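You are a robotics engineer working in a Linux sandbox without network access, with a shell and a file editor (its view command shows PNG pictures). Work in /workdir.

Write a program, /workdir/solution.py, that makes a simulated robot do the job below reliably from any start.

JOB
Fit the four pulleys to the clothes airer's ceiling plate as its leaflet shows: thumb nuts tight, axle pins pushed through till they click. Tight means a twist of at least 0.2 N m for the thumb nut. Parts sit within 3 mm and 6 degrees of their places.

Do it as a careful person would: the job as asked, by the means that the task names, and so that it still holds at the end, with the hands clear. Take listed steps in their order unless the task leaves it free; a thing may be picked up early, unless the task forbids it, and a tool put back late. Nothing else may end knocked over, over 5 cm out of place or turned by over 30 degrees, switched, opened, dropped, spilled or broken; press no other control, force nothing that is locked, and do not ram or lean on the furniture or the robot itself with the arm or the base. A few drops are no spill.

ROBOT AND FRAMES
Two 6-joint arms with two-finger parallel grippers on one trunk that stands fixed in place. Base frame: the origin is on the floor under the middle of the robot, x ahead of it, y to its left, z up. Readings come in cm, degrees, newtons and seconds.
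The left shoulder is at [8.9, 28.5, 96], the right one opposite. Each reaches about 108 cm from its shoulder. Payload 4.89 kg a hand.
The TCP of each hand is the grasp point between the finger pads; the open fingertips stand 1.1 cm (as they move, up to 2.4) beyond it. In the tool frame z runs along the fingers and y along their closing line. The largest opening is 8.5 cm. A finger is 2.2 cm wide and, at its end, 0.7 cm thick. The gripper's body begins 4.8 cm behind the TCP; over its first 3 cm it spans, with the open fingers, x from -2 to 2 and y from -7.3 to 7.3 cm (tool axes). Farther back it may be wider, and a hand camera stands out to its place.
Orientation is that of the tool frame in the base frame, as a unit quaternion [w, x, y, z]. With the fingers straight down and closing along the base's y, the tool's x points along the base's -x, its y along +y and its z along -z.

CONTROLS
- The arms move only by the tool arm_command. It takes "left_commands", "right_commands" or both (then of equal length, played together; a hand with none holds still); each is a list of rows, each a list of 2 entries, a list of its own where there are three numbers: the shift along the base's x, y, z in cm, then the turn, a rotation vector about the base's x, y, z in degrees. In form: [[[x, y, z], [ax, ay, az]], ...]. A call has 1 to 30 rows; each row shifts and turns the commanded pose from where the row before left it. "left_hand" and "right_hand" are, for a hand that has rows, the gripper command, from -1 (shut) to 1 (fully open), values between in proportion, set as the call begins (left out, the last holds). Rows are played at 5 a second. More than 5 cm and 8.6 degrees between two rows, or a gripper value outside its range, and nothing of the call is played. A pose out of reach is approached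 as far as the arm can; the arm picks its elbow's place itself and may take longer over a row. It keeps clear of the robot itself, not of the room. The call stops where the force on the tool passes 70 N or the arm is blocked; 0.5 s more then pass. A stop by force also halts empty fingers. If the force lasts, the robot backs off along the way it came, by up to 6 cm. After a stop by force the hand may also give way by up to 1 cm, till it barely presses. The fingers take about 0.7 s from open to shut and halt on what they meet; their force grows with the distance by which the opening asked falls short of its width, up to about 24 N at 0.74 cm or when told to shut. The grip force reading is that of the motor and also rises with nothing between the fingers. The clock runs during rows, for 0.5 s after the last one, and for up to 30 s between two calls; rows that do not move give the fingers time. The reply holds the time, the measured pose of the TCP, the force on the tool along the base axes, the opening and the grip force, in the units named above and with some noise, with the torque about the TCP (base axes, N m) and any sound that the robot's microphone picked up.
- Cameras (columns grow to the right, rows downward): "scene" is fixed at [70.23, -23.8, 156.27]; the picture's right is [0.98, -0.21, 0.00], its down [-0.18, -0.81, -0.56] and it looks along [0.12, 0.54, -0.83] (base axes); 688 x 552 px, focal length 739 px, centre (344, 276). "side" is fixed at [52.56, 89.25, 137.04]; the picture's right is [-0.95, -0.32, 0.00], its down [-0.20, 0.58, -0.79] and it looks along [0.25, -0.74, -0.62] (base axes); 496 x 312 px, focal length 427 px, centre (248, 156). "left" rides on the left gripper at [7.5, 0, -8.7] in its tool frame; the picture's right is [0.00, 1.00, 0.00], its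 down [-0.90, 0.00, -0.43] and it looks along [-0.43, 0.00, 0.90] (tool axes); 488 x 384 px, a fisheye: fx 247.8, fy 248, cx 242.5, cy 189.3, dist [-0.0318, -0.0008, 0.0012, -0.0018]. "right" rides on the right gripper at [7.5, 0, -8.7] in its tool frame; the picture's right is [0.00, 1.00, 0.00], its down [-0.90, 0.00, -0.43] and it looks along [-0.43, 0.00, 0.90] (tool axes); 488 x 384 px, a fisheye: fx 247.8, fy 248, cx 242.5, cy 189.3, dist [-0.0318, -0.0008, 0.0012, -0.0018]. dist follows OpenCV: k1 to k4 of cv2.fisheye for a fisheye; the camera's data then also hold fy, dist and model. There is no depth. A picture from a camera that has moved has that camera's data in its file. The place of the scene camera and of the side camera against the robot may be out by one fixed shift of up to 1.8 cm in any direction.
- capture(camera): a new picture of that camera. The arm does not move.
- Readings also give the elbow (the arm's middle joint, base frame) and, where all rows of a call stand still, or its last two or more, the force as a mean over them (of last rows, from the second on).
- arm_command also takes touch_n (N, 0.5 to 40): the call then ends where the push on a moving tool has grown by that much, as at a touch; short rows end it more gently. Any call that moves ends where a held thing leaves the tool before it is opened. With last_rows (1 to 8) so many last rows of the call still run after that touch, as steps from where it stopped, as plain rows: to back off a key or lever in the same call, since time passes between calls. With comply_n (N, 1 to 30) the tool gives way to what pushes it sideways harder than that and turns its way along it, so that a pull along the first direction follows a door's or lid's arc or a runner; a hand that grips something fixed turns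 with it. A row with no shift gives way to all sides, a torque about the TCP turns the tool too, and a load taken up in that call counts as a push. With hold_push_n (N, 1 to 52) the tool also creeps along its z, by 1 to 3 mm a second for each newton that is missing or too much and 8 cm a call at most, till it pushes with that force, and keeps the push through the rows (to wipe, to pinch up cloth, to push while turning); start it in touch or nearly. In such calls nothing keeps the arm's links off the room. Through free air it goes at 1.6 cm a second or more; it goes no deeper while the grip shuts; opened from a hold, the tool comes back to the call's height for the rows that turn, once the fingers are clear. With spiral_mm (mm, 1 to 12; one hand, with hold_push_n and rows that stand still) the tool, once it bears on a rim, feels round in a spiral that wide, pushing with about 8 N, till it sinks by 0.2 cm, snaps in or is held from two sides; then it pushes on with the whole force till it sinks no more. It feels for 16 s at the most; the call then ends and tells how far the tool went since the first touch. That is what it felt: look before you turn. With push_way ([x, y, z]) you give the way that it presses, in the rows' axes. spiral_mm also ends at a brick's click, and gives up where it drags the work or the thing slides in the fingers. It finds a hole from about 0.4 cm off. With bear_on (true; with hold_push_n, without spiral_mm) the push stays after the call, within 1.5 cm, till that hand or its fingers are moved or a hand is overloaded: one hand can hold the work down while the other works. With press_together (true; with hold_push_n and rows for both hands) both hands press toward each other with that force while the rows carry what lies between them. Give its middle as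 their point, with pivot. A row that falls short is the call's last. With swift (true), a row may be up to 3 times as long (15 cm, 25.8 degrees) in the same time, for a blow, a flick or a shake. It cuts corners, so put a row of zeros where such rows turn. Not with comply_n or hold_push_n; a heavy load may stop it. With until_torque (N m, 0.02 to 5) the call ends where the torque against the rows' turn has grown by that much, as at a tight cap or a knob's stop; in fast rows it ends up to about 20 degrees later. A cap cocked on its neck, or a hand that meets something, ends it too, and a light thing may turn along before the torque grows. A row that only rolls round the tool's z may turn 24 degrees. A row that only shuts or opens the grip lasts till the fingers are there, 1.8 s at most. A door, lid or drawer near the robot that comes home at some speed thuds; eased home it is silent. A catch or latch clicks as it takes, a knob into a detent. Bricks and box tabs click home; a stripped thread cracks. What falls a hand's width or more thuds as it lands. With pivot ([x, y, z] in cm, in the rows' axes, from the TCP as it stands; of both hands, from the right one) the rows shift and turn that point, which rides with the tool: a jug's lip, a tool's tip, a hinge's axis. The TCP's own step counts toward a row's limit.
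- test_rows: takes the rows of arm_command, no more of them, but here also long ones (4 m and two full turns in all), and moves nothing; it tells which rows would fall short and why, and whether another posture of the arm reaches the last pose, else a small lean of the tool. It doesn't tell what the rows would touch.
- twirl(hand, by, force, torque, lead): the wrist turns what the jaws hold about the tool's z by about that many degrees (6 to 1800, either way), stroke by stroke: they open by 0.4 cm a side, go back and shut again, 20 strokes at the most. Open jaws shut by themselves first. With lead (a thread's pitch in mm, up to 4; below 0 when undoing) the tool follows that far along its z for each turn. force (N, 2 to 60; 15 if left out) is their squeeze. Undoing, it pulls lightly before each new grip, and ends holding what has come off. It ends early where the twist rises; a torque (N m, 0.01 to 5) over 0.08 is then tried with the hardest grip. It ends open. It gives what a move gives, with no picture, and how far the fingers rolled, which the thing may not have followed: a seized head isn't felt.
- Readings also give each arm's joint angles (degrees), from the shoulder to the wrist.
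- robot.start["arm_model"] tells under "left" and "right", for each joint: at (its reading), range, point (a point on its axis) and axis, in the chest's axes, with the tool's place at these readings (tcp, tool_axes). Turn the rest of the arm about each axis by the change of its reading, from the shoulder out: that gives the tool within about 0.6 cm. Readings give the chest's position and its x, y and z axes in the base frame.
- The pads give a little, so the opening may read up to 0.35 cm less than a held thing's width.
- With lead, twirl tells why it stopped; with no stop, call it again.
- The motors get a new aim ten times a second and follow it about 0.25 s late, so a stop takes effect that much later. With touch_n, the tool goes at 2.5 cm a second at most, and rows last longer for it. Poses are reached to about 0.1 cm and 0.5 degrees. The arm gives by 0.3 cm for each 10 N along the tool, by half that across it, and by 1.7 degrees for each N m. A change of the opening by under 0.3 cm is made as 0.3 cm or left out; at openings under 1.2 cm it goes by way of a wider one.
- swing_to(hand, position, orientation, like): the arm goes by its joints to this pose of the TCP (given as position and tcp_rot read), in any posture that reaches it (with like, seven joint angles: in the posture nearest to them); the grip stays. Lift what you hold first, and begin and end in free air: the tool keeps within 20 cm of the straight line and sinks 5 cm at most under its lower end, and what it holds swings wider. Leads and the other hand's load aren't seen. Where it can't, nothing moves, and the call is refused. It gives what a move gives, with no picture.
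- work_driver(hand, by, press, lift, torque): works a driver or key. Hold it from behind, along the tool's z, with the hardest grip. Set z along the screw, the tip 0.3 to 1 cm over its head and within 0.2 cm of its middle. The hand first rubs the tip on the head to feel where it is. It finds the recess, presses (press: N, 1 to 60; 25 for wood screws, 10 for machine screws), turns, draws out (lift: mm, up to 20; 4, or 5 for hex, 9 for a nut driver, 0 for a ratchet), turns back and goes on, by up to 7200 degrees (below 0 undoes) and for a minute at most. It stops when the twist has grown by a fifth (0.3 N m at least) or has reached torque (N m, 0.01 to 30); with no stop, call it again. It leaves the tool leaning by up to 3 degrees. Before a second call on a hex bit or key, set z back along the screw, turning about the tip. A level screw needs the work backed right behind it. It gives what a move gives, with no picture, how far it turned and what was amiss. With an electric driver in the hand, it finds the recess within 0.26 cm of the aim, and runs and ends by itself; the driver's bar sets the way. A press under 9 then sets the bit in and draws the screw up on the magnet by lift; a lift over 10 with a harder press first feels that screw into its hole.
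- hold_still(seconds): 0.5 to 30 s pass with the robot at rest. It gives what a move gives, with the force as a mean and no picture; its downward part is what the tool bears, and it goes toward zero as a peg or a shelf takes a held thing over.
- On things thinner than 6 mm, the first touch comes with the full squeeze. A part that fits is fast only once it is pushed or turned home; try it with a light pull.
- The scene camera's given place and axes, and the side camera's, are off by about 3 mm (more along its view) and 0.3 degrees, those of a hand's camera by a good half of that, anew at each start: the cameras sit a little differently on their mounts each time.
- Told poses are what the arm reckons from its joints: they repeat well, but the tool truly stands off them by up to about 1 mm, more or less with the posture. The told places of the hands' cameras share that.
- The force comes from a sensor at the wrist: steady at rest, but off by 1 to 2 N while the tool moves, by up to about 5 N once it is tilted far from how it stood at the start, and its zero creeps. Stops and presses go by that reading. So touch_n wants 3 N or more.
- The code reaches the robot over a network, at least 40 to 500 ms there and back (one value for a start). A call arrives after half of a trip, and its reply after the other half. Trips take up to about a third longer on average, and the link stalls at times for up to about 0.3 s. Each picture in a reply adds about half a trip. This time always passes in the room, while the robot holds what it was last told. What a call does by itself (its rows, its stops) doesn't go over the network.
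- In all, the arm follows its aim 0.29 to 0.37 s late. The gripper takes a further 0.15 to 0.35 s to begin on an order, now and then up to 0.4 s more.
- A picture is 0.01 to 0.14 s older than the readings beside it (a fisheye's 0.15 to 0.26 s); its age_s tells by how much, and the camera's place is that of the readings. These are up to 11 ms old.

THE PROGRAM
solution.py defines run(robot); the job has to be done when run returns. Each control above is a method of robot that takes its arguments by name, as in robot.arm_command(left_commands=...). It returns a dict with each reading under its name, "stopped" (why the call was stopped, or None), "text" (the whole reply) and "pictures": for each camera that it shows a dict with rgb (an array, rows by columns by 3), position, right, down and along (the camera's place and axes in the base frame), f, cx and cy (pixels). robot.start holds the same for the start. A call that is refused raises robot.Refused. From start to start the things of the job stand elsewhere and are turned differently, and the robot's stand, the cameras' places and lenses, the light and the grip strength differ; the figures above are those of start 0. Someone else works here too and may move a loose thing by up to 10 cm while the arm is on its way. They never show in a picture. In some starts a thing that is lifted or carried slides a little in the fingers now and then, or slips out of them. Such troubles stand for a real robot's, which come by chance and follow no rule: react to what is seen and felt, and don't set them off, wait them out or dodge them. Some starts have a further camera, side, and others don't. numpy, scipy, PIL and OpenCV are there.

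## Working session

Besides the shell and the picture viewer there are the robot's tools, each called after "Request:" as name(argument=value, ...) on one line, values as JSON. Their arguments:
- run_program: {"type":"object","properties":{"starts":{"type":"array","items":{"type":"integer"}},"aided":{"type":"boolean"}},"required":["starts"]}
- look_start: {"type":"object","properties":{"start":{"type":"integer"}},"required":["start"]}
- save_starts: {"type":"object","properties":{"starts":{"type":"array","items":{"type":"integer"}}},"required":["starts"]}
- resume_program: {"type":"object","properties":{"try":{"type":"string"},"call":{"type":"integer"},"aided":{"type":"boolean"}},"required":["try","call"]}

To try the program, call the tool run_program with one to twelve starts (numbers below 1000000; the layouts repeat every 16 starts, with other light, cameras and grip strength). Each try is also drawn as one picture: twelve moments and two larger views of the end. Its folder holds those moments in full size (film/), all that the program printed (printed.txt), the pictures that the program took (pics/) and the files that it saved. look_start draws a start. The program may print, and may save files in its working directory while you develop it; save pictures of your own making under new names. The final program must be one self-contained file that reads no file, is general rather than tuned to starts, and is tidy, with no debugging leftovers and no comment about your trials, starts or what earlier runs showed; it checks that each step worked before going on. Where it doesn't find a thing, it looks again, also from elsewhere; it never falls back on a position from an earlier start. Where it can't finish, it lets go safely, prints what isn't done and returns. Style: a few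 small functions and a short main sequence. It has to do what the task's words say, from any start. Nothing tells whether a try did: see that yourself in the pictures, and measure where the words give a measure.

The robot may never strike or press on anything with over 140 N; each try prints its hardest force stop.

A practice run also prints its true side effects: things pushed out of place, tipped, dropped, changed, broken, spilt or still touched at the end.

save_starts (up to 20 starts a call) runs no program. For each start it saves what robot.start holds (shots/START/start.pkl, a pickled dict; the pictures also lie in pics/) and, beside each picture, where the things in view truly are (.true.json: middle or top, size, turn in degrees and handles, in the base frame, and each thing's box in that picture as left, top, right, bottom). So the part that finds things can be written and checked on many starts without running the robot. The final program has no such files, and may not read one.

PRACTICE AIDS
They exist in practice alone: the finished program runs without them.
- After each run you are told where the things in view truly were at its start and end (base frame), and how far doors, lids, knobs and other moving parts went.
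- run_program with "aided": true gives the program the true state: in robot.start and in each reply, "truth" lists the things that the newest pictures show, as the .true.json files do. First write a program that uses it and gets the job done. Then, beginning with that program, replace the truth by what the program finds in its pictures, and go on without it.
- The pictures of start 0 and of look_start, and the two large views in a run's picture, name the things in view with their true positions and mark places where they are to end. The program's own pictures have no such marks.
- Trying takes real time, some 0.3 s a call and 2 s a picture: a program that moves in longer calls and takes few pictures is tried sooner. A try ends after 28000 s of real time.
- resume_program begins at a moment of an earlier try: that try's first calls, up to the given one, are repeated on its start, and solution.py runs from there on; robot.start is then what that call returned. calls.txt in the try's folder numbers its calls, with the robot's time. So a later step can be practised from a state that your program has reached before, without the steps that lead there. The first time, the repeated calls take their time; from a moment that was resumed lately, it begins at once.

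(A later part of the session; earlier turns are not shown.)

Request:
run_program(starts=[224,225,226,227,228,229,230,231,232,233,234,235], aided=true)

```text
start 224: the program ran to its end; ended at 852 s after 484 calls; force stops 0; side effects: none; picture: runs/019_start224/film.png
truly, at the start (base frame, cm): ceiling plate middle [78.5, 26.3, 72.9], turned -86.0 degrees; pulley yoke middle [93.1, 42.5, 73.7], turned -67.0 degrees; pulley wheel middle [69.9, 47.8, 74.4], turned -92.0 degrees; pulley yoke middle [94.8, 31.6, 73.7], turned -120.0 degrees; pulley wheel middle [74.9, 47.6, 74.4], turned -92.0 degrees; pulley yoke middle [93.7, 24.6, 73.7], turned -96.0 degrees; pulley wheel middle [79.9, 47.4, 74.4], turned -92.0 degrees; pulley yoke middle [97.0, 17.8, 73.7], turned -110.0 degrees; pulley wheel middle [84.9, 47.3, 74.4], turned -92.0 degrees; thumb nut middle [88.0, 10.5, 72.7], turned 164.0 degrees; axle pin middle [65.4, 37.0, 73.5], turned -88.0 degrees; thumb nut middle [102.0, 10.6, 72.7], turned -117.0 degrees; axle pin middle [65.5, 32.0, 73.5], turned -88.0 degrees; thumb nut middle [69.7, 6.0, 72.7], turned -36.0 degrees; axle pin middle [65.7, 27.0, 73.5], turned -88.0 degrees; thumb nut middle [75.6, 6.5, 72.7], turned 133.0 degrees
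truly, at the end (base frame, cm): ceiling plate middle [78.5, 26.3, 72.9], turned -86.0 degrees; pulley yoke middle [93.2, 42.4, 73.7], turned -67.0 degrees; pulley wheel middle [74.6, 38.3, 74.3], turned -84.0 degrees; pulley yoke middle [94.9, 31.7, 73.7], turned -125.0 degrees; pulley wheel middle [73.5, 47.7, 74.2], turned -124.0 degrees; pulley yoke middle [79.5, 15.6, 74.1], turned -85.0 degrees; pulley wheel middle [77.1, 15.4, 74.9], turned -85.0 degrees; pulley yoke middle [95.2, 18.2, 73.7], turned -108.0 degrees; pulley wheel middle [84.9, 47.1, 74.4], turned -90.0 degrees; thumb nut middle [81.6, 15.7, 73.4], turned 171.0 degrees; axle pin middle [65.4, 37.1, 73.5], turned -90.0 degrees; thumb nut middle [98.1, 13.2, 72.7], turned -128.0 degrees; axle pin middle [65.6, 32.0, 73.5], turned -87.0 degrees; thumb nut middle [69.7, 6.0, 72.7], turned -41.0 degrees; axle pin middle [74.4, 18.1, 72.7], turned 35.0 degrees; thumb nut middle [75.6, 6.5, 72.7], turned 140.0 degrees
END 851.2 ['266 tighten the thumb nut does not get tight None', '334 tighten the thumb nut does not get tight None', '411 insert_pin the plate is not to be seen None', '434 insert_pin the plate is not to be seen None', '462 click_pin the axle pin did not click home None', '489 click_pin the axle pin did not click home None']

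start 225: the program ran to its end; ended at 671 s after 448 calls; force stops 0; side effects: ap nut2 on the floor; picture: runs/019_start225/film.png
truly, at the start (base frame, cm): ceiling plate middle [81.7, 18.0, 72.9], turned -95.0 degrees; pulley yoke middle [90.7, 39.3, 73.7], turned -125.0 degrees; pulley wheel middle [67.2, 46.5, 74.4], turned -89.0 degrees; pulley yoke middle [93.0, 26.1, 73.7], turned -90.0 degrees; pulley wheel middle [72.2, 46.6, 74.4], turned -89.0 degrees; pulley yoke middle [92.8, 18.5, 73.7], turned -102.0 degrees; pulley wheel middle [77.2, 46.7, 74.4], turned -89.0 degrees; pulley yoke middle [92.6, 10.6, 73.7], turned -92.0 degrees; pulley wheel middle [82.2, 46.9, 74.4], turned -89.0 degrees; thumb nut middle [93.2, 4.1, 72.7], turned 123.0 degrees; axle pin middle [71.2, 36.1, 73.5], turned -87.0 degrees; thumb nut middle [70.8, 0.4, 72.7], turned -91.0 degrees; axle pin middle [71.5, 31.1, 73.5], turned -87.0 degrees; thumb nut middle [62.8, 19.3, 72.7], turned -38.0 degrees; axle pin middle [71.7, 26.2, 73.5], turned -87.0 degrees; thumb nut middle [64.5, 7.8, 72.7], turned 122.0 degrees
truly, at the end (base frame, cm): ceiling plate middle [82.4, 18.1, 72.9], turned -97.0 degrees; pulley yoke middle [91.3, 36.5, 73.7], turned -127.0 degrees; pulley wheel middle [67.3, 46.5, 74.4], turned -89.0 degrees; pulley yoke middle [88.5, 19.7, 74.5], turned -81.0 degrees; pulley wheel middle [73.5, 46.3, 74.2], turned -111.0 degrees; pulley yoke middle [88.2, 10.8, 74.0], turned -71.0 degrees; pulley wheel middle [79.6, 14.8, 74.9], turned -97.0 degrees; pulley yoke middle [82.1, 14.5, 74.1], turned -97.0 degrees; pulley wheel middle [82.2, 47.0, 74.4], turned -89.0 degrees; thumb nut middle [84.2, 14.3, 73.4], turned 121.0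 degrees; axle pin middle [71.2, 36.0, 73.5], turned -88.0 degrees; thumb nut middle [83.3, 18.5, 73.1], turned 23.0 degrees; axle pin middle [71.5, 31.0, 73.5], turned -87.0 degrees; thumb nut middle [63.4, 154.7, 1.3], turned 57.0 degrees; axle pin middle [71.7, 26.0, 73.5], turned -85.0 degrees; thumb nut middle [64.5, 7.8, 72.7], turned 124.0 degrees
END 671.3 ['310 click_pin the axle pin did not click home None', '335 click_pin the axle pin did not click home None']

start 226: the program ran to its end; ended at 799 s after 419 calls; force stops 0; side effects: none; picture: runs/019_start226/film.png
truly, at the start (base frame, cm): ceiling plate middle [82.5, 18.5, 72.9], turned -89.0 degrees; pulley yoke middle [95.8, 26.5, 73.7], turned -99.0 degrees; pulley wheel middle [70.7, 38.9, 74.4], turned -83.0 degrees; pulley yoke middle [93.9, 19.7, 73.7], turned -77.0 degrees; pulley wheel middle [75.7, 39.6, 74.4], turned -83.0 degrees; pulley yoke middle [94.9, 12.6, 73.7], turned -86.0 degrees; pulley wheel middle [80.7, 40.2, 74.4], turned -83.0 degrees; pulley yoke middle [97.4, 4.6, 73.7], turned -81.0 degrees; pulley wheel middle [85.6, 40.9, 74.4], turned -83.0 degrees; thumb nut middle [72.3, -0.2, 72.7], turned 32.0 degrees; axle pin middle [68.1, 25.0, 73.5], turned -90.0 degrees; thumb nut middle [62.0, 13.3, 72.7], turned -133.0 degrees; axle pin middle [68.1, 20.0, 73.5], turned -90.0 degrees; thumb nut middle [96.4, -2.3, 72.7], turned 19.0 degrees; axle pin middle [68.1, 15.0, 73.5], turned -90.0 degrees; thumb nut middle [74.4, 16.8, 72.7], turned -71.0 degrees
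truly, at the end (base frame, cm): ceiling plate middle [82.0, 18.5, 72.9], turned -88.0 degrees; pulley yoke middle [96.1, 26.4, 73.7], turned -96.0 degrees; pulley wheel middle [70.8, 38.8, 74.4], turned -82.0 degrees; pulley yoke middle [93.8, 19.8, 73.7], turned -77.0 degrees; pulley wheel middle [80.2, 7.6, 74.9], turned -88.0 degrees; pulley yoke middle [82.6, 7.7, 74.1], turned -88.0 degrees; pulley wheel middle [80.6, 40.3, 74.4], turned -82.0 degrees; pulley yoke middle [91.1, 6.8, 73.7], turned -77.0 degrees; pulley wheel middle [85.6, 40.8, 74.4], turned -82.0 degrees; thumb nut middle [83.1, 10.0, 73.3], turned -66.0 degrees; axle pin middle [68.1, 24.9, 73.5], turned -87.0 degrees; thumb nut middle [61.9, 13.2, 72.7], turned -132.0 degrees; axle pin middle [68.1, 19.7, 73.5], turned -89.0 degrees; thumb nut middle [88.7, -1.6, 72.7], turned 21.0 degrees; axle pin middle [77.5, 12.9, 72.7], turned -113.0 degrees; thumb nut middle [84.7, 7.8, 73.4], turned -64.0 degrees
END 797.7 ['332 insert_pin the plate is not to be seen None', '355 insert_pin the plate is not to be seen None', '380 click_pin the axle pin did not click home None', '405 click_pin the axle pin did not click home None']

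start 227: the program ran to its end; ended at 678 s after 439 calls; force stops 0; side effects: none; picture: runs/019_start227/film.png
truly, at the start (base frame, cm): ceiling plate middle [86.3, 17.5, 72.9], turned -90.0 degrees; pulley yoke middle [98.2, 30.1, 73.7], turned -98.0 degrees; pulley wheel middle [83.4, 38.2, 74.4], turned -89.0 degrees; pulley yoke middle [96.1, 21.2, 73.7], turned -77.0 degrees; pulley wheel middle [88.4, 38.3, 74.4], turned -89.0 degrees; pulley yoke middle [98.8, 15.6, 73.7], turned -89.0 degrees; pulley wheel middle [93.4, 38.3, 74.4], turned -89.0 degrees; pulley yoke middle [97.0, 2.0, 73.7], turned -101.0 degrees; pulley wheel middle [98.4, 38.4, 74.4], turned -89.0 degrees; thumb nut middle [79.4, -2.6, 72.7], turned -119.0 degrees; axle pin middle [74.8, 27.6, 73.5], turned -82.0 degrees; thumb nut middle [77.6, 5.2, 72.7], turned -53.0 degrees; axle pin middle [75.5, 22.6, 73.5], turned -82.0 degrees; thumb nut middle [70.6, -1.3, 72.7], turned -2.0 degrees; axle pin middle [76.2, 17.6, 73.5], turned -82.0 degrees; thumb nut middle [68.6, 7.0, 72.7], turned 124.0 degrees
truly, at the end (base frame, cm): ceiling plate middle [86.4, 17.5, 72.9], turned -92.0 degrees; pulley yoke middle [87.0, 28.3, 74.1], turned -92.0 degrees; pulley wheel middle [84.5, 28.4, 74.9], turned -92.0 degrees; pulley yoke middle [96.1, 20.7, 73.7], turned -75.0 degrees; pulley wheel middle [88.4, 38.2, 74.4], turned -88.0 degrees; pulley yoke middle [86.0, 13.7, 75.0], turned -75.0 degrees; pulley wheel middle [95.1, 33.8, 72.7], turned -117.0 degrees; pulley yoke middle [97.2, 3.0, 73.7], turned -103.0 degrees; pulley wheel middle [98.4, 38.4, 74.4], turned -92.0 degrees; thumb nut middle [79.5, -2.5, 72.7], turned -117.0 degrees; axle pin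 middle [84.1, 28.4, 75.0], turned -92.0 degrees; thumb nut middle [89.1, 28.2, 73.4], turned -49.0 degrees; axle pin middle [76.6, 23.0, 73.5], turned -82.0 degrees; thumb nut middle [71.1, 0.1, 73.3], turned -24.0 degrees; axle pin middle [76.2, 17.8, 73.5], turned -81.0 degrees; thumb nut middle [75.0, 7.0, 72.7], turned 130.0 degrees
END 677.5 ['309 click_pin the axle pin did not click home None', '334 click_pin the axle pin did not click home None']

start 228: the program ran to its end; ended at 815 s after 493 calls; force stops 0; side effects: none; picture: runs/019_start228/film.png
truly, at the start (base frame, cm): ceiling plate middle [80.0, 17.7, 72.9], turned -86.0 degrees; pulley yoke middle [92.1, 35.0, 73.7], turned -81.0 degrees; pulley wheel middle [68.7, 41.0, 74.4], turned -96.0 degrees; pulley yoke middle [90.8, 20.7, 73.7], turned -85.0 degrees; pulley wheel middle [73.6, 40.4, 74.4], turned -96.0 degrees; pulley yoke middle [93.6, 14.6, 73.7], turned -89.0 degrees; pulley wheel middle [78.6, 39.9, 74.4], turned -96.0 degrees; pulley yoke middle [91.6, 3.4, 73.7], turned -70.0 degrees; pulley wheel middle [83.6, 39.3, 74.4], turned -96.0 degrees; thumb nut middle [70.4, -3.7, 72.7], turned -116.0 degrees; axle pin middle [69.5, 32.2, 73.5], turned -104.0 degrees; thumb nut middle [62.4, 4.4, 72.7], turned 4.0 degrees; axle pin middle [68.3, 27.4, 73.5], turned -104.0 degrees; thumb nut middle [68.5, 3.5, 72.7], turned -130.0 degrees; axle pin middle [67.1, 22.5, 73.5], turned -104.0 degrees; thumb nut middle [81.1, -1.9, 72.7], turned -104.0 degrees
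truly, at the end (base frame, cm): ceiling plate middle [80.1, 17.8, 72.9], turned -87.0 degrees; pulley yoke middle [93.4, 33.9, 73.7], turned -73.0 degrees; pulley wheel middle [68.7, 40.9, 74.4], turned -97.0 degrees; pulley yoke middle [80.1, 21.5, 74.1], turned -87.0 degrees; pulley wheel middle [76.5, 27.5, 74.3], turned -95.0 degrees; pulley yoke middle [94.8, 14.6, 73.7], turned -90.0 degrees; pulley wheel middle [77.5, 21.3, 74.9], turned -87.0 degrees; pulley yoke middle [92.0, 3.2, 73.7], turned -68.0 degrees; pulley wheel middle [83.5, 39.2, 74.4], turned -96.0 degrees; thumb nut middle [72.1, -0.4, 72.7], turned -102.0 degrees; axle pin middle [69.8, 32.2, 73.5], turned -104.0 degrees; thumb nut middle [78.4, 6.1, 73.1], turned 10.0 degrees; axle pin middle [68.4, 27.4, 73.5], turned -103.0 degrees; thumb nut middle [82.2, 21.5, 73.4], turned -118.0 degrees; axle pin middle [77.1, 21.3, 75.0], turned -87.0 degrees; thumb nut middle [90.7, -1.5, 72.7], turned -107.0 degrees
END 814.9 ['265 tighten the thumb nut does not get tight None', '413 click_pin the axle pin did not click home None', '440 click_pin the axle pin did not click home None']

start 229: the program ran to its end; ended at 682 s after 409 calls; force stops 0; side effects: none; picture: runs/019_start229/film.png
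truly, at the start (base frame, cm): ceiling plate middle [81.1, 11.6, 72.9], turned 92.0 degrees; pulley yoke middle [96.4, 28.0, 73.7], turned -108.0 degrees; pulley wheel middle [72.7, 40.9, 74.4], turned -95.0 degrees; pulley yoke middle [82.1, 32.5, 73.7], turned -100.0 degrees; pulley wheel middle [77.6, 40.4, 74.4], turned -95.0 degrees; pulley yoke middle [93.5, 12.8, 73.7], turned -104.0 degrees; pulley wheel middle [82.6, 40.0, 74.4], turned -95.0 degrees; pulley yoke middle [92.7, 7.2, 73.7], turned -87.0 degrees; pulley wheel middle [87.6, 39.5, 74.4], turned -95.0 degrees; thumb nut middle [67.7, -2.0, 72.7], turned -20.0 degrees; axle pin middle [69.5, 31.9, 73.5], turned -93.0 degrees; thumb nut middle [68.4, 8.8, 72.7], turned -176.0 degrees; axle pin middle [69.2, 26.9, 73.5], turned -93.0 degrees; thumb nut middle [104.6, -3.9, 72.7], turned -136.0 degrees; axle pin middle [68.9, 21.9, 73.5], turned -93.0 degrees; thumb nut middle [98.5, -2.6, 72.7], turned 134.0 degrees
truly, at the end (base frame, cm): ceiling plate middle [80.8, 11.6, 72.9], turned 92.0 degrees; pulley yoke middle [96.3, 28.3, 73.7], turned -106.0 degrees; pulley wheel middle [72.7, 40.9, 74.4], turned -95.0 degrees; pulley yoke middle [81.9, 32.4, 73.7], turned -101.0 degrees; pulley wheel middle [80.9, 44.5, 73.9], turned 85.0 degrees; pulley yoke middle [80.5, 15.2, 74.1], turned 92.0 degrees; pulley wheel middle [82.6, 39.9, 74.4], turned -95.0 degrees; pulley yoke middle [87.3, 7.0, 75.7], turned -88.0 degrees; pulley wheel middle [83.0, 15.3, 74.9], turned -88.0 degrees; thumb nut middle [73.2, 6.3, 72.7], turned -10.0 degrees; axle pin middle [76.3, 36.0, 72.7], turned -122.0 degrees; thumb nut middle [78.4, 15.1, 73.4], turned -165.0 degrees; axle pin middle [75.3, 23.7, 73.1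], turned -93.0 degrees; thumb nut middle [104.6, -3.9, 72.7], turned -136.0 degrees; axle pin middle [68.9, 21.7, 73.5], turned -95.0 degrees; thumb nut middle [99.1, -6.9, 72.7], turned -122.0 degrees
END 681.8 ['342 click_pin the axle pin did not click home None', '368 click_pin the axle pin did not click home None', '525 drop the wheel is gone fail', '549 drop the fingers missed the thumb nut fail']

start 230: the program ran to its end; ended at 853 s after 494 calls; force stops 0; side effects: ap wheel0 on the floor; sh block was pushed out of place; picture: runs/019_start230/film.png
truly, at the start (base frame, cm): ceiling plate middle [81.4, 28.4, 72.9], turned -94.0 degrees; pulley yoke middle [93.4, 43.3, 73.7], turned -77.0 degrees; pulley wheel middle [70.1, 52.1, 74.4], turned -92.0 degrees; pulley yoke middle [92.1, 31.1, 73.7], turned -94.0 degrees; pulley wheel middle [75.1, 51.9, 74.4], turned -92.0 degrees; pulley yoke middle [93.0, 23.9, 73.7], turned -90.0 degrees; pulley wheel middle [80.1, 51.7, 74.4], turned -92.0 degrees; pulley yoke middle [92.1, 14.8, 73.7], turned -96.0 degrees; pulley wheel middle [85.1, 51.5, 74.4], turned -92.0 degrees; thumb nut middle [85.0, 6.6, 72.7], turned 27.0 degrees; axle pin middle [68.0, 24.1, 73.5], turned -97.0 degrees; thumb nut middle [66.8, 38.5, 72.7], turned 84.0 degrees; axle pin middle [67.3, 19.2, 73.5], turned -97.0 degrees; thumb nut middle [77.9, 8.4, 72.7], turned 28.0 degrees; axle pin middle [66.7, 14.2, 73.5], turned -97.0 degrees; thumb nut middle [64.0, 2.5, 72.7], turned -80.0 degrees
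truly, at the end (base frame, cm): ceiling plate middle [81.8, 28.4, 72.9], turned -95.0 degrees; pulley yoke middle [94.2, 43.7, 73.7], turned -72.0 degrees; pulley wheel middle [47.6, 53.0, 0.7], turned 84.0 degrees; pulley yoke middle [82.3, 32.0, 74.1], turned -96.0 degrees; pulley wheel middle [75.1, 52.1, 74.4], turned -92.0 degrees; pulley yoke middle [92.7, 23.9, 73.7], turned -90.0 degrees; pulley wheel middle [79.8, 32.3, 74.9], turned -96.0 degrees; pulley yoke middle [81.4, 25.4, 74.7], turned -107.0 degrees; pulley wheel middle [85.1, 51.6, 74.4], turned -94.0 degrees; thumb nut middle [85.6, 16.8, 73.0], turned 19.0 degrees; axle pin middle [79.4, 32.3, 75.0], turned -96.0 degrees; thumb nut middle [84.4, 31.8, 73.4], turned 61.0 degrees; axle pin middle [67.4, 19.5, 73.5], turned -98.0 degrees; thumb nut middle [81.2, 20.1, 73.1], turned 16.0 degrees; axle pin middle [66.7, 14.5, 73.5], turned -98.0 degrees; thumb nut middle [64.0, 2.5, 72.7], turned -76.0 degrees
END 851.9 ['266 tighten the thumb nut does not get tight None', '334 tighten the thumb nut does not get tight None', '455 click_pin the axle pin did not click home None', '628 drop the wheel slipped out SLIP', '778 drop the yoke slipped out SLIP']

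start 231: the program ran to its end; ended at 624 s after 436 calls; force stops 0; side effects: none; picture: runs/019_start231/film.png
truly, at the start (base frame, cm): ceiling plate middle [79.5, 29.3, 72.9], turned -84.0 degrees; pulley yoke middle [88.0, 49.7, 73.7], turned -63.0 degrees; pulley wheel middle [65.1, 49.9, 74.4], turned -91.0 degrees; pulley yoke middle [92.2, 41.6, 73.7], turned -101.0 degrees; pulley wheel middle [70.1, 49.8, 74.4], turned -91.0 degrees; pulley yoke middle [92.6, 34.2, 73.7], turned -113.0 degrees; pulley wheel middle [75.1, 49.7, 74.4], turned -91.0 degrees; pulley yoke middle [91.6, 24.3, 73.7], turned -76.0 degrees; pulley wheel middle [80.1, 49.7, 74.4], turned -91.0 degrees; thumb nut middle [69.6, 17.1, 72.7], turned 144.0 degrees; axle pin middle [68.1, 42.6, 73.5], turned -89.0 degrees; thumb nut middle [78.6, 10.4, 72.7], turned -97.0 degrees; axle pin middle [68.2, 37.6, 73.5], turned -89.0 degrees; thumb nut middle [91.2, 12.6, 72.7], turned -157.0 degrees; axle pin middle [68.3, 32.6, 73.5], turned -89.0 degrees; thumb nut middle [89.8, 18.4, 72.7], turned -12.0 degrees
truly, at the end (base frame, cm): ceiling plate middle [79.0, 29.3, 72.9], turned -83.0 degrees; pulley yoke middle [82.7, 39.2, 74.1], turned -47.0 degrees; pulley wheel middle [67.2, 45.5, 74.4], turned 97.0 degrees; pulley yoke middle [77.1, 24.9, 74.1], turned -126.0 degrees; pulley wheel middle [70.0, 49.7, 74.4], turned -91.0 degrees; pulley yoke middle [83.2, 23.6, 74.2], turned -86.0 degrees; pulley wheel middle [75.0, 49.8, 74.4], turned -91.0 degrees; pulley yoke middle [80.4, 18.6, 74.1], turned -84.0 degrees; pulley wheel middle [78.0, 18.3, 74.9], turned -84.0 degrees; thumb nut middle [69.6, 17.1, 72.7], turned 144.0 degrees; axle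 pin middle [68.1, 42.6, 73.5], turned -89.0 degrees; thumb nut middle [78.6, 10.4, 72.7], turned -100.0 degrees; axle pin middle [68.3, 37.6, 73.5], turned -90.0 degrees; thumb nut middle [91.2, 12.5, 72.7], turned -147.0 degrees; axle pin middle [70.8, 18.6, 72.7], turned 25.0 degrees; thumb nut middle [82.5, 18.8, 73.4], turned -9.0 degrees
END 623.8 ['289 insert_pin the plate is not to be seen None', '305 insert_pin the plate is not to be seen None', '326 click_pin the axle pin did not click home None', '347 click_pin the axle pin did not click home None', '490 drop the fingers met something beside the thumb nut fail']

start 232: the program ran to its end; ended at 770 s after 437 calls; force stops 0; side effects: none; picture: runs/019_start232/film.png
truly, at the start (base frame, cm): ceiling plate middle [76.5, 19.3, 72.9], turned -89.0 degrees; pulley yoke middle [87.2, 29.8, 73.7], turned -55.0 degrees; pulley wheel middle [68.8, 41.0, 74.4], turned -89.0 degrees; pulley yoke middle [87.0, 19.5, 73.7], turned -73.0 degrees; pulley wheel middle [73.8, 41.1, 74.4], turned -89.0 degrees; pulley yoke middle [89.2, 12.8, 73.7], turned -81.0 degrees; pulley wheel middle [78.8, 41.2, 74.4], turned -89.0 degrees; pulley yoke middle [86.3, 6.0, 73.7], turned -86.0 degrees; pulley wheel middle [83.8, 41.3, 74.4], turned -89.0 degrees; thumb nut middle [56.8, 23.9, 72.7], turned -86.0 degrees; axle pin middle [60.5, 18.1, 73.5], turned -89.0 degrees; thumb nut middle [68.4, -0.3, 72.7], turned 168.0 degrees; axle pin middle [60.6, 13.1, 73.5], turned -89.0 degrees; thumb nut middle [63.9, 23.9, 72.7], turned 136.0 degrees; axle pin middle [60.6, 8.1, 73.5], turned -89.0 degrees; thumb nut middle [74.8, -2.0, 72.7], turned -152.0 degrees
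truly, at the end (base frame, cm): ceiling plate middle [76.7, 19.3, 72.9], turned -90.0 degrees; pulley yoke middle [87.2, 30.3, 73.7], turned -54.0 degrees; pulley wheel middle [73.3, 32.1, 74.3], turned -87.0 degrees; pulley yoke middle [76.8, 22.9, 74.1], turned -90.0 degrees; pulley wheel middle [74.3, 23.0, 74.9], turned -91.0 degrees; pulley yoke middle [87.1, 14.6, 73.7], turned -96.0 degrees; pulley wheel middle [78.8, 41.2, 74.4], turned -89.0 degrees; pulley yoke middle [86.7, 6.0, 73.7], turned -84.0 degrees; pulley wheel middle [83.7, 41.4, 74.4], turned -89.0 degrees; thumb nut middle [70.0, 12.7, 73.3], turned -76.0 degrees; axle pin middle [73.9, 23.0, 75.0], turned -90.0 degrees; thumb nut middle [70.7, 2.2, 72.7], turned 116.0 degrees; axle pin middle [65.6, 16.8, 72.7], turned -91.0 degrees; thumb nut middle [79.0, 22.9, 73.4], turned 114.0 degrees; axle pin middle [60.6, 8.2, 73.5], turned -89.0 degrees; thumb nut middle [76.9, 3.0, 72.7], turned -146.0 degrees
END 768.8 ['349 click_pin the axle pin did not click home None', '377 click_pin the axle pin did not click home None']

start 233: the program ran to its end; ended at 664 s after 408 calls; force stops 0; side effects: none; picture: runs/019_start233/film.png
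truly, at the start (base frame, cm): ceiling plate middle [75.4, 23.6, 72.9], turned -79.0 degrees; pulley yoke middle [92.1, 35.5, 73.7], turned -81.0 degrees; pulley wheel middle [68.7, 45.5, 74.4], turned -90.0 degrees; pulley yoke middle [91.5, 27.4, 73.7], turned -118.0 degrees; pulley wheel middle [73.7, 45.5, 74.4], turned -90.0 degrees; pulley yoke middle [88.9, 18.3, 73.7], turned -99.0 degrees; pulley wheel middle [78.7, 45.5, 74.4], turned -90.0 degrees; pulley yoke middle [88.0, 11.7, 73.7], turned -90.0 degrees; pulley wheel middle [83.7, 45.5, 74.4], turned -90.0 degrees; thumb nut middle [68.9, -0.1, 72.7], turned -10.0 degrees; axle pin middle [61.7, 34.2, 73.5], turned -89.0 degrees; thumb nut middle [60.6, 14.0, 72.7], turned 17.0 degrees; axle pin middle [61.8, 29.2, 73.5], turned -89.0 degrees; thumb nut middle [85.9, 4.1, 72.7], turned 170.0 degrees; axle pin middle [61.8, 24.2, 73.5], turned -89.0 degrees; thumb nut middle [64.0, 4.3, 72.7], turned -178.0 degrees
truly, at the end (base frame, cm): ceiling plate middle [74.6, 23.4, 72.9], turned -76.0 degrees; pulley yoke middle [84.0, 35.8, 73.7], turned -73.0 degrees; pulley wheel middle [60.0, 38.3, 72.7], turned 75.0 degrees; pulley yoke middle [92.1, 27.1, 73.7], turned -119.0 degrees; pulley wheel middle [73.2, 19.3, 74.9], turned -76.0 degrees; pulley yoke middle [75.6, 19.9, 74.1], turned -76.0 degrees; pulley wheel middle [78.7, 45.4, 74.4], turned -90.0 degrees; pulley yoke middle [88.3, 11.8, 73.7], turned -88.0 degrees; pulley wheel middle [83.8, 45.5, 74.4], turned -88.0 degrees; thumb nut middle [74.2, 11.1, 73.4], turned -27.0 degrees; axle pin middle [65.6, 31.1, 72.8], turned -89.0 degrees; thumb nut middle [64.0, 14.7, 73.3], turned -24.0 degrees; axle pin middle [62.6, 31.0, 73.5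], turned 74.0 degrees; thumb nut middle [77.7, 20.4, 73.4], turned -168.0 degrees; axle pin middle [72.3, 14.7, 72.7], turned 126.0 degrees; thumb nut middle [72.0, 11.1, 72.9], turned 109.0 degrees
END 663.4 ['277 insert_pin the plate is not to be seen None', '294 insert_pin the plate is not to be seen None', '316 click_pin the axle pin did not click home None', '337 click_pin the axle pin did not click home None']

start 234: the program ran to its end; ended at 640 s after 426 calls; force stops 0; side effects: none; picture: runs/019_start234/film.png
truly, at the start (base frame, cm): ceiling plate middle [71.7, 17.9, 72.9], turned -91.0 degrees; pulley yoke middle [86.4, 28.4, 73.7], turned -70.0 degrees; pulley wheel middle [59.5, 38.6, 74.4], turned -86.0 degrees; pulley yoke middle [85.7, 20.4, 73.7], turned -120.0 degrees; pulley wheel middle [64.5, 39.0, 74.4], turned -86.0 degrees; pulley yoke middle [83.9, 12.5, 73.7], turned -82.0 degrees; pulley wheel middle [69.5, 39.3, 74.4], turned -86.0 degrees; pulley yoke middle [81.8, 6.1, 73.7], turned -86.0 degrees; pulley wheel middle [74.5, 39.7, 74.4], turned -86.0 degrees; thumb nut middle [57.9, 0.3, 72.7], turned -171.0 degrees; axle pin middle [59.8, 24.3, 73.5], turned -78.0 degrees; thumb nut middle [62.7, -0.1, 72.7], turned -6.0 degrees; axle pin middle [60.8, 19.4, 73.5], turned -78.0 degrees; thumb nut middle [62.9, -5.4, 72.7], turned 113.0 degrees; axle pin middle [61.9, 14.5, 73.5], turned -78.0 degrees; thumb nut middle [83.9, -3.1, 72.7], turned -90.0 degrees
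truly, at the end (base frame, cm): ceiling plate middle [72.1, 18.1, 72.9], turned -92.0 degrees; pulley yoke middle [86.5, 29.3, 73.7], turned -92.0 degrees; pulley wheel middle [59.6, 38.5, 74.4], turned -86.0 degrees; pulley yoke middle [86.2, 19.7, 73.7], turned -120.0 degrees; pulley wheel middle [69.6, 14.6, 74.9], turned -91.0 degrees; pulley yoke middle [72.2, 14.5, 74.1], turned -91.0 degrees; pulley wheel middle [69.5, 39.3, 74.4], turned -85.0 degrees; pulley yoke middle [82.8, 5.2, 73.7], turned -74.0 degrees; pulley wheel middle [71.4, 23.5, 74.3], turned -89.0 degrees; thumb nut middle [57.9, 0.3, 72.7], turned -171.0 degrees; axle pin middle [59.7, 24.4, 73.5], turned -78.0 degrees; thumb nut middle [74.3, 14.5, 73.4], turned 7.0 degrees; axle pin middle [62.6, 20.3, 73.7], turned -79.0 degrees; thumb nut middle [62.9, -5.4, 72.7], turned 114.0 degrees; axle pin middle [69.2, 14.6, 75.0], turned -91.0 degrees; thumb nut middle [84.0, -3.0, 72.7], turned -89.0 degrees
END 639.8 ['305 click_pin the axle pin did not click home None', '330 click_pin the axle pin did not click home None']

start 235: the program ran to its end; ended at 737 s after 458 calls; force stops 0; side effects: ap nut0 on the floor; picture: runs/019_start235/film.png
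truly, at the start (base frame, cm): ceiling plate middle [77.2, 27.1, 72.9], turned -88.0 degrees; pulley yoke middle [88.5, 42.9, 73.7], turned -70.0 degrees; pulley wheel middle [62.6, 51.5, 74.4], turned -100.0 degrees; pulley yoke middle [87.5, 31.5, 73.7], turned -90.0 degrees; pulley wheel middle [67.5, 50.7, 74.4], turned -100.0 degrees; pulley yoke middle [87.9, 24.2, 73.7], turned -84.0 degrees; pulley wheel middle [72.4, 49.8, 74.4], turned -100.0 degrees; pulley yoke middle [87.4, 11.2, 73.7], turned -89.0 degrees; pulley wheel middle [77.4, 49.0, 74.4], turned -100.0 degrees; thumb nut middle [69.0, 5.7, 72.7], turned 100.0 degrees; axle pin middle [65.3, 32.5, 73.5], turned -94.0 degrees; thumb nut middle [64.1, 11.5, 72.7], turned 5.0 degrees; axle pin middle [64.9, 27.6, 73.5], turned -94.0 degrees; thumb nut middle [60.5, 6.3, 72.7], turned -22.0 degrees; axle pin middle [64.5, 22.6, 73.5], turned -94.0 degrees; thumb nut middle [88.7, 5.1, 72.7], turned 81.0 degrees
truly, at the end (base frame, cm): ceiling plate middle [77.4, 27.3, 72.9], turned -89.0 degrees; pulley yoke middle [90.1, 43.0, 73.7], turned -73.0 degrees; pulley wheel middle [62.6, 51.5, 74.4], turned -100.0 degrees; pulley yoke middle [77.4, 38.1, 74.1], turned -88.0 degrees; pulley wheel middle [67.5, 50.7, 74.4], turned -100.0 degrees; pulley yoke middle [86.3, 28.0, 73.5], turned -102.0 degrees; pulley wheel middle [72.4, 49.8, 74.4], turned -100.0 degrees; pulley yoke middle [87.9, 10.8, 73.7], turned -89.0 degrees; pulley wheel middle [74.8, 38.0, 74.9], turned -89.0 degrees; thumb nut middle [87.5, -54.5, 0.7], turned -74.0 degrees; axle pin middle [74.5, 38.0, 75.0], turned -88.0 degrees; thumb nut middle [79.5, 38.1, 73.4], turned 35.0 degrees; axle pin middle [65.0, 27.8, 73.5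], turned -95.0 degrees; thumb nut middle [67.1, 16.6, 73.0], turned 0.0 degrees; axle pin middle [64.5, 22.6, 73.5], turned -95.0 degrees; thumb nut middle [89.0, 6.7, 73.3], turned 165.0 degrees
END 737.0 ['249 tighten the thumb nut does not get tight None', '310 tighten the thumb nut does not get tight None', '421 click_pin the axle pin did not click home None', '444 click_pin the axle pin did not click home None']
```

```bash
cd /workdir; for s in 224 230; do echo == $s; grep -E "STATION|pinch|stroke|back|twist|run down" runs/019_start$s/log.txt | head -42 | cut -c1-110; done
```

```text
== 224
    0.0 #   0 STATION -10.80
   88.9 #  52   pinch [81.62 15.69 75.65] [ 1.2 -0.7  0.9]
   93.5 #  54   pinch [81.62 15.68 75.64] [ 0.  -0.9 -0.3]
   97.5 #  55   stroke 323.30 True [81.61 15.66 75.55] [-0.5  0.3  3.1] [-0.01  0.03  0.04]
  102.5 #  56   back [81.63 15.68 75.63] [1.1 0.3 0.5]
  104.3 #  57   pinch [81.63 15.67 75.64] [ 0.3 -0.2  0.4]
  108.2 #  58   stroke 646.60 True [81.62 15.67 75.55] [0.2 0.3 3.2] [-0.05  0.07  0.02]
  113.2 #  59   back [81.64 15.69 75.6 ] [0.1 0.4 0.2]
  115.2 #  60   pinch [81.63 15.68 75.61] [ 0.1 -0.3  0.5]
  119.6 #  61   stroke 970.20 True [81.66 15.67 75.52] [ 0.8  0.5 -0.1] [-0.11  0.13  0.05]
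  124.6 #  62   back [81.66 15.69 75.64] [ 0.4 -0.1  0.4]
  126.6 #  63   pinch [81.65 15.68 75.64] [ 0.  -0.9 -0.2]
  131.4 #  64   stroke 1293.30 True [81.65 15.68 75.54] [1.  0.3 3.4] [-0.08  0.17  0.03]
  136.6 #  65   back [81.64 15.7  75.62] [ 0.5  0.3 -0.1]
  138.5 #  66   pinch [81.64 15.7  75.61] [0.  0.1 0.4]
  142.6 #  67   stroke 1617.40 True [81.63 15.66 75.51] [0.7 0.2 0.2] [-0.01  0.13  0.04]
  147.6 #  68   back [81.65 15.68 75.65] [ 0.1 -0.3  0.2]
  149.4 #  69   pinch [81.64 15.68 75.62] [ 0.1 -0.1 -0.1]
  153.8 #  70   stroke 1940.80 True [81.64 15.67 75.53] [-0.6  0.5  4. ] [-0.06  0.    0.02]
  158.7 #  71   back [81.62 15.67 75.62] [ 0.5 -0.4  0.9]
  160.5 #  72   pinch [81.63 15.68 75.62] [ 0.5  0.6 -0.6]
  166.2 #  73   stroke 2163.70 False [81.64 15.66 75.55] [-0.2 -0.4  0.3] [ 0.05  0.06 -0.08]
  170.2 #  74   back [81.63 15.65 75.54] [ 1.  -0.3  0. ]
  172.2 #  75   pinch [81.64 15.66 75.55] [0.  0.9 0.2]
  173.4 #  76   stroke 2166.90 False [81.63 15.66 75.55] [0.7 0.7 0.3] [-0.08  0.12 -0.06]
  176.8 #  79    TRUE run down thumb nut [-0.01  0.01 -0.74] yaw -169.00 tilt 0 [72.7, 74.1]
  210.7 #  96   pinch [81.6  15.74 75.43] [ 1.4  0.7 -0.7]
  212.2 #  97   twist 0.19 -82.13 [-0.1 -0.9  1.3] 23.4
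  213.8 #  98   twist 0.16 -94.30 [4.3 0.4 0.7] 24.0
  215.4 #  99   twist 0.12 -106.26 [4.2 0.1 0.9] 23.9
  227.6 # 106   pinch [81.59 15.74 75.5 ] [0.3 0.2 2.3]
  229.2 # 107   twist 0.27 -82.13 [3.  0.2 1. ] 23.5
  230.7 # 108   twist 0.17 -94.46 [4.1 0.5 0. ] 24.3
  232.3 # 109   twist 0.02 -106.58 [ 3.7 -0.8  0.6] 24.0
  241.9 # 114   pinch [81.65 15.65 75.53] [ 1.5 -2.2 -0.5]
  243.4 # 115   twist 0.22 -81.97 [-1.4 -0.5  1.5] 23.8
  245.0 # 116   twist 0.21 -94.30 [-1.  -1.3  1. ] 24.0
  246.6 # 117   twist 0.00 -106.26 [-2.1 -0.4  0.7] 23.6
  257.6 # 123   pinch [81.61 15.73 75.47] [-0.1 -0.8  1.9]
  259.2 # 124   twist 0.22 -82.30 [-1.7 -1.1  0.8] 23.6
  260.8 # 125   twist 0.20 -94.13 [-0.2 -0.8  0.8] 24.1
  262.5 # 126   twist 0.01 -106.42 [4.  0.1 0.9] 24.3
== 230
    0.0 #   0 STATION 3.60
   93.0 #  58   pinch [84.02 31.85 75.42] [-1.2  0.3  0.7]
   97.5 #  60   pinch [84.02 31.82 75.42] [ 0.3 -2.   0.5]
  102.2 #  61   stroke 323.80 True [84.02 31.84 75.34] [ 0.  -0.2  2.9] [0.03 0.06 0.05]
  107.1 #  62   back [84.01 31.89 75.36] [ 0.7  0.2 -0.9]
  108.9 #  63   pinch [83.97 31.84 75.4 ] [-1.3 -2.   0.8]
  113.0 #  64   stroke 647.80 True [84.   31.8  75.32] [-0.6 -0.1  2.6] [0.03 0.01 0.04]
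  117.9 #  65   back [84.04 31.86 75.42] [-0.4 -0.6 -0.2]
  119.6 #  66   pinch [84.02 31.82 75.43] [ 0.2 -1.7  0.6]
  123.5 #  67   stroke 972.40 True [84.   31.81 75.35] [-0.7 -0.2  2.2] [0.   0.01 0.04]
  128.6 #  68   back [84.03 31.86 75.39] [-0.5 -0.1 -0.5]
  130.4 #  69   pinch [84.02 31.81 75.46] [-0.6 -2.   0.8]
  135.1 #  70   stroke 1296.60 True [84.   31.8  75.36] [-0.1 -0.4  2.7] [0.03 0.03 0.04]
  140.0 #  71   back [84.04 31.84 75.4 ] [ 0.  -0.1 -0.1]
  141.7 #  72   pinch [84.02 31.78 75.4 ] [-0.3 -2.6  0.5]
  145.7 #  73   stroke 1621.40 True [84.02 31.83 75.31] [-1.   0.   1.8] [ 0.   -0.09  0.05]
  150.6 #  74   back [84.02 31.87 75.41] [-0.2 -0.6 -0.6]
  152.3 #  75   pinch [84.01 31.83 75.41] [-0.2 -1.5  0.3]
  156.2 #  76   stroke 1946.10 True [83.99 31.81 75.3 ] [-0.2  0.5  2.4] [-0.04  0.04  0.04]
  161.0 #  77   back [84.02 31.88 75.38] [-0.4  0.   0.2]
  162.7 #  78   pinch [84.02 31.84 75.39] [ 0.3 -1.9 -0.1]
  168.3 #  79   stroke 2166.20 False [84.   31.84 75.33] [-0.2 -0.1 -0.5] [ 0.    0.05 -0.09]
  172.3 #  80   back [83.99 31.84 75.41] [ 0.1 -0.3 -0.6]
  174.3 #  81   pinch [83.99 31.85 75.42] [-0.2  0.6  0.5]
  175.5 #  82   stroke 2169.00 False [83.99 31.85 75.42] [ 0.8 -0.1  0. ] [ 0.01  0.05 -0.06]
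  178.7 #  85    TRUE run down thumb nut [-0.04 -0.05 -0.57] yaw 85.00 tilt 0 [72.7, 74.1]
  210.7 # 101   pinch [84.02 31.84 75.29] [-3.6 -1.6  1.5]
  212.2 # 102   twist 0.15 -90.73 [-1.7 -0.9  1.1] 28.6
  213.7 # 103   twist 0.25 -102.34 [1.  2.6 0.1] 29.0
  216.0 # 104   twist 0.09 -114.65 [-0.2 -3.3  0. ] 28.5
  226.4 # 109   pinch [84.02 31.9  75.29] [-2.2  0.1  0. ]
  227.9 # 110   twist 0.07 -91.13 [-1.5 -1.3  0.1] 29.6
  229.5 # 111   twist 0.26 -102.59 [ 2.9  0.8 -0.5] 29.1
  231.1 # 112   twist 0.17 -114.59 [3.2 0.  0.5] 28.8
  240.1 # 117   pinch [84.04 31.87 75.33] [-2.2 -0.7  2.4]
  241.6 # 118   twist 0.09 -90.57 [-1.3 -0.7  0.4] 28.4
  244.0 # 119   twist 0.14 -102.50 [ 3.3  1.  -0.2] 29.1
  245.7 # 120   twist 0.21 -114.50 [ 3.3 -0.7 -0.8] 29.5
  256.2 # 125   pinch [84.02 31.87 75.28] [-4.2 -0.7  1.4]
  258.6 # 126   twist 0.03 -90.65 [-0.9 -1.   0.4] 28.8
  260.1 # 127   twist 0.22 -102.34 [-2.3  0.9  0. ] 29.1
  261.6 # 128   twist 0.19 -114.40 [ 2.7 -0.4  0.1] 28.7
```

```bash
cd /workdir; for s in 227 234; do echo == $s; awk '/STEP wheel/{f=1} /STEP drop/{f=0} f' runs/019_start$s/log.txt | grep -v spot | cut -c1-135 | head -52; done
```

```text
== 227
  209.6 # 109 STEP wheel
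  218.2 # 113 take wheel [83.49 38.3  76.05] [ 0.06  0.01 -0.03] [ 0.2 -0.1  0.4]
  220.4 # 115    TRUE gripped wheel [-0.09 -0.01  0.05] yaw 0.67 tilt 90 [72.5, 76.3]
  224.8 # 119 plate [86.34 17.43 72.37] -0.08 0.94
  224.8 # 119 held wheel [-0.05  0.05  0.  ] 0.89
  224.8 # 119    TRUE held wheel [-0.08  0.03  0.04] yaw 0.02 tilt 90 [77.5, 81.3]
  229.8 # 121   lower [0.04 0.   0.06] [ 0.1 -0.4  0.6] True
  232.8 # 124 plate [86.34 17.45 72.37] -0.21 0.99
  232.8 # 124    TRUE placed wheel [-0.03 -0.06  0.05] yaw 0.21 tilt 90 [73.0, 76.8]
  232.8 # 124 STEP hold
  234.8 # 126 plate [86.36 17.47 72.34] -0.10 1.00
  243.7 # 130 hold [ 0.   -0.03  0.1 ] [-0.4  0.2  0.6]
  245.1 # 131   hold [ 0.05 -0.    0.09] [-6.  -3.4 12.3]
  246.8 # 132   hold [ 0.03 -0.01  0.08] [-5.9 -3.1 26.8]
  248.0 # 133   hold [ 0.01 -0.02  0.08] [-4.4 -2.5 33.9]
  249.0 # 134   hold [ 0.   -0.03  0.07] [-0.9 -1.2 35.6]
  249.0 # 134 STEP pin
  258.7 # 140 take axle pin [73.14 27.34 75.28] [-0.05  0.04 -0.  ] [ 0.7  0.1 -0.2]
  260.3 # 142    TRUE gripped axle pin [0.01 0.04 0.05] yaw -0.06 tilt 90 [72.8, 74.2]
  262.0 # 144 held axle pin [-0.02  0.03  0.  ] 0.76
  262.0 # 144    TRUE held axle pin [-0.02  0.02  0.08] yaw -0.06 tilt 90 [79.7, 81.1]
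  265.2 # 147 plate [86.41 17.4  72.37] -0.19 0.93
  265.2 # 147    TRUE hover axle pin [ 0.04 -0.01 -0.02] yaw 0.15 tilt 90 [77.0, 78.8]
  266.7 # 148   pin 3.08 [0. 0. 0.] [-3.08  0.02 -0.04]
  267.9 # 149   pin 2.85 [ 0.3  0.7 -0.6] [-2.85 -0.   -0.01]
  269.1 # 150   pin 2.60 [-0.1  0.1 -0.3] [-2.6   0.04 -0.06]
  270.2 # 151   pin 2.25 [-0.4 -0.7 -0.9] [-2.25  0.04 -0.05]
  271.4 # 152   pin 2.05 [-0.3 -1.5  0.8] [-2.05  0.03 -0.04]
  272.6 # 153   pin 1.86 [-1.9  -0.81 -0.4 ] [-1.86 -0.03 -0.04]
  273.7 # 154   pin 1.71 [-4.6  -0.61 -0.5 ] [-1.71 -0.02 -0.04]
  274.9 # 155   pin 1.37 [-2.    0.09  2.1 ] [-1.37 -0.03 -0.02]
  276.1 # 156   pin 1.13 [-3.6   0.29  1.6 ] [-1.13 -0.04 -0.02]
  277.3 # 157   pin 1.03 [-7.7   0.67  2.5 ] [-1.03 -0.02 -0.02]
  278.6 # 158   pin 0.87 [-9.6   1.27  0.7 ] [-0.87  0.01  0.  ]
  279.8 # 159   pin 0.66 [-10.8    0.66   1.6 ] [-0.66  0.06  0.01]
  281.0 # 160   pin 0.43 [-11.51   2.86   1.4 ] [-0.43  0.08  0.03]
  285.2 # 164    TRUE inserted axle pin [-0.51  0.09  0.09] yaw -0.81 tilt 90 [74.1, 75.9]
  285.2 # 164 STEP click
  289.2 # 166 plate [86.62 17.61 72.35] -1.27 0.95
  296.6 # 171   squeeze 4.56 1.0 [0.9 0.4 2.6] False
  298.0 # 172   squeeze 4.22 7.4 [-8.9  0.3  7.6] False
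  304.1 # 173    HEARD : snap
  304.1 # 173   squeeze 3.15 34.3 [-5.9  1.4 10. ] : snap
  305.5 # 174   squeeze 3.15 34.7 [-5.5  1.5 10.3] False
  309.3 # 177    TRUE clicked axle pin [-0.03 -0.17  0.09] yaw 1.27 tilt 90 [74.1, 75.9]
  309.3 # 177 SETBACK click_pin the axle pin did not click home None
  314.4 # 182 plate [86.61 17.56 72.35] -1.34 0.97
  321.7 # 187   squeeze 4.56 1.4 [1.1 1.3 2.6] False
  323.1 # 188   squeeze 3.99 0.9 [-1.  -0.8  5.9] False
  329.3 # 189   squeeze 3.15 34.2 [-6.2  0.7 10.5] False
  330.6 # 190   squeeze 3.15 34.9 [-6.   0.6 10.9] False
  334.4 # 193    TRUE clicked axle pin [-0.04 -0.12  0.09] yaw 0.34 tilt 90 [74.1, 75.9]
== 234
  205.1 # 112 STEP wheel
  215.9 # 118 take wheel [64.55 38.89 76.06] [-0.03  0.03 -0.03] [ 0.1 -0.7  0.2]
  217.7 # 120    TRUE gripped wheel [-0.04  0.09  0.04] yaw -2.29 tilt 90 [72.5, 76.2]
  222.5 # 124 plate [71.62 17.95 72.37] -0.32 0.89
  222.5 # 124 held wheel [-0.06  0.    0.  ] 0.58
  222.5 # 124    TRUE held wheel [-0.04 -0.01 -0.04] yaw -2.18 tilt 90 [77.5, 81.2]
  227.4 # 126   lower [ 0.03 -0.04  0.16] [0.2 0.4 0.3] True
  228.3 # 127   lower [ 0.04 -0.03  0.15] [-1.   0.7  4. ] False
  229.2 # 128   lower [ 0.03 -0.01  0.13] [0.6 1.6 5.9] False
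  230.2 # 129   lower [0.04 0.04 0.1 ] [-1.7  1.3  6.5] False
  233.5 # 132 plate [71.56 17.97 72.38] -0.26 0.87
  233.5 # 132    TRUE placed wheel [0.1  0.02 0.04] yaw -1.74 tilt 91 [73.0, 76.8]
  233.5 # 132 STEP hold
  235.5 # 134 plate [71.67 17.92 72.37] -0.36 1.00
  242.8 # 137 hold [0.03 0.03 0.04] [ 0.6 -0.8  0.4]
  244.1 # 138   hold [0.02 0.04 0.03] [-3.4 -4.2 13.7]
  245.7 # 139   hold [0.02 0.02 0.02] [-9.3 -5.9 33.3]
  246.8 # 140   hold [-0.01  0.01  0.02] [-2.2  0.4 35.7]
  247.7 # 141   hold [-0.02  0.01  0.02] [-0.6 -1.6 39.1]
  247.7 # 141 STEP pin
  255.9 # 146 take axle pin [60.15 14.1  75.29] [ 0.03  0.08 -0.03] [ 0.1 -0.7 -0.2]
  257.4 # 148    TRUE gripped axle pin [0.13 0.02 0.14] yaw -0.13 tilt 90 [72.9, 74.3]
  259.0 # 150 held axle pin [ 0.07 -0.04  0.  ] 0.50
  259.0 # 150    TRUE held axle pin [ 0.05 -0.02  0.09] yaw -0.13 tilt 90 [79.7, 81.1]
  262.1 # 153 plate [71.44 17.94 72.37] 0.24 0.81
  262.1 # 153    TRUE hover axle pin [ 0.11 -0.01  0.14] yaw -0.50 tilt 90 [77.1, 78.8]
  265.8 # 156   pin 3.12 [0. 0. 0.] [-3.12 -0.01 -0.05]
  266.9 # 157   pin 2.90 [ 0.1 -0.  -0.1] [-2.9  -0.02  0.01]
  268.0 # 158   pin 2.63 [ 0.4 -0.  -0.3] [-2.63 -0.05 -0.06]
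  269.1 # 159   pin 2.44 [-3.09  1.21  0.7 ] [-2.44  0.   -0.04]
  270.3 # 160   pin 2.19 [-0.09  2.   -0.5 ] [-2.19  0.03 -0.  ]
  271.4 # 161   pin 1.90 [-1.89  2.41 -0.6 ] [-1.9   0.03  0.01]
  272.5 # 162   pin 1.72 [-2.39  1.51 -0.8 ] [-1.72  0.06 -0.01]
  273.7 # 163   pin 1.55 [-4.69  1.32  1.8 ] [-1.55  0.06 -0.01]
  274.8 # 164   pin 1.25 [-2.3  -0.69 -1.3 ] [-1.25  0.08 -0.02]
  275.9 # 165   pin 1.02 [-2.4   0.71 -2.  ] [-1.02  0.07 -0.04]
  277.1 # 166   pin 0.84 [-7.59  1.73  0.9 ] [-0.84  0.07 -0.04]
  278.2 # 167   pin 0.74 [-11.19   1.35   1.9 ] [-0.74  0.1  -0.02]
  279.3 # 168   pin 0.53 [-10.79   1.35   0.  ] [-0.53  0.18  0.01]
  282.9 # 172    TRUE inserted axle pin [-0.42  0.27  0.08] yaw -1.24 tilt 90 [74.1, 75.9]
  282.9 # 172 STEP click
  286.9 # 174 plate [71.96 18.12 72.43] -1.50 0.90
  292.8 # 178   squeeze 4.54 0.9 [-0.7  0.2  2. ] False
  294.1 # 179   squeeze 4.21 6.5 [-8.   0.3  4.9] False
  300.3 # 180    HEARD : snap
  300.3 # 180   squeeze 3.17 43.1 [-4.5  0.9  8.6] : snap
  301.6 # 181   squeeze 3.17 43.1 [-7.6  0.6 11.1] False
  305.3 # 184    TRUE clicked axle pin [-0.03  0.01  0.08] yaw 0.50 tilt 90 [74.1, 75.9]
  305.3 # 184 SETBACK click_pin the axle pin did not click home None
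  310.2 # 189 plate [71.97 18.07 72.41] -1.62 0.89
  317.5 # 194   squeeze 4.57 1.0 [2.8 0.  0.6] False
  318.8 # 195   squeeze 4.0 1.8 [1.7 0.3 2. ] False
```

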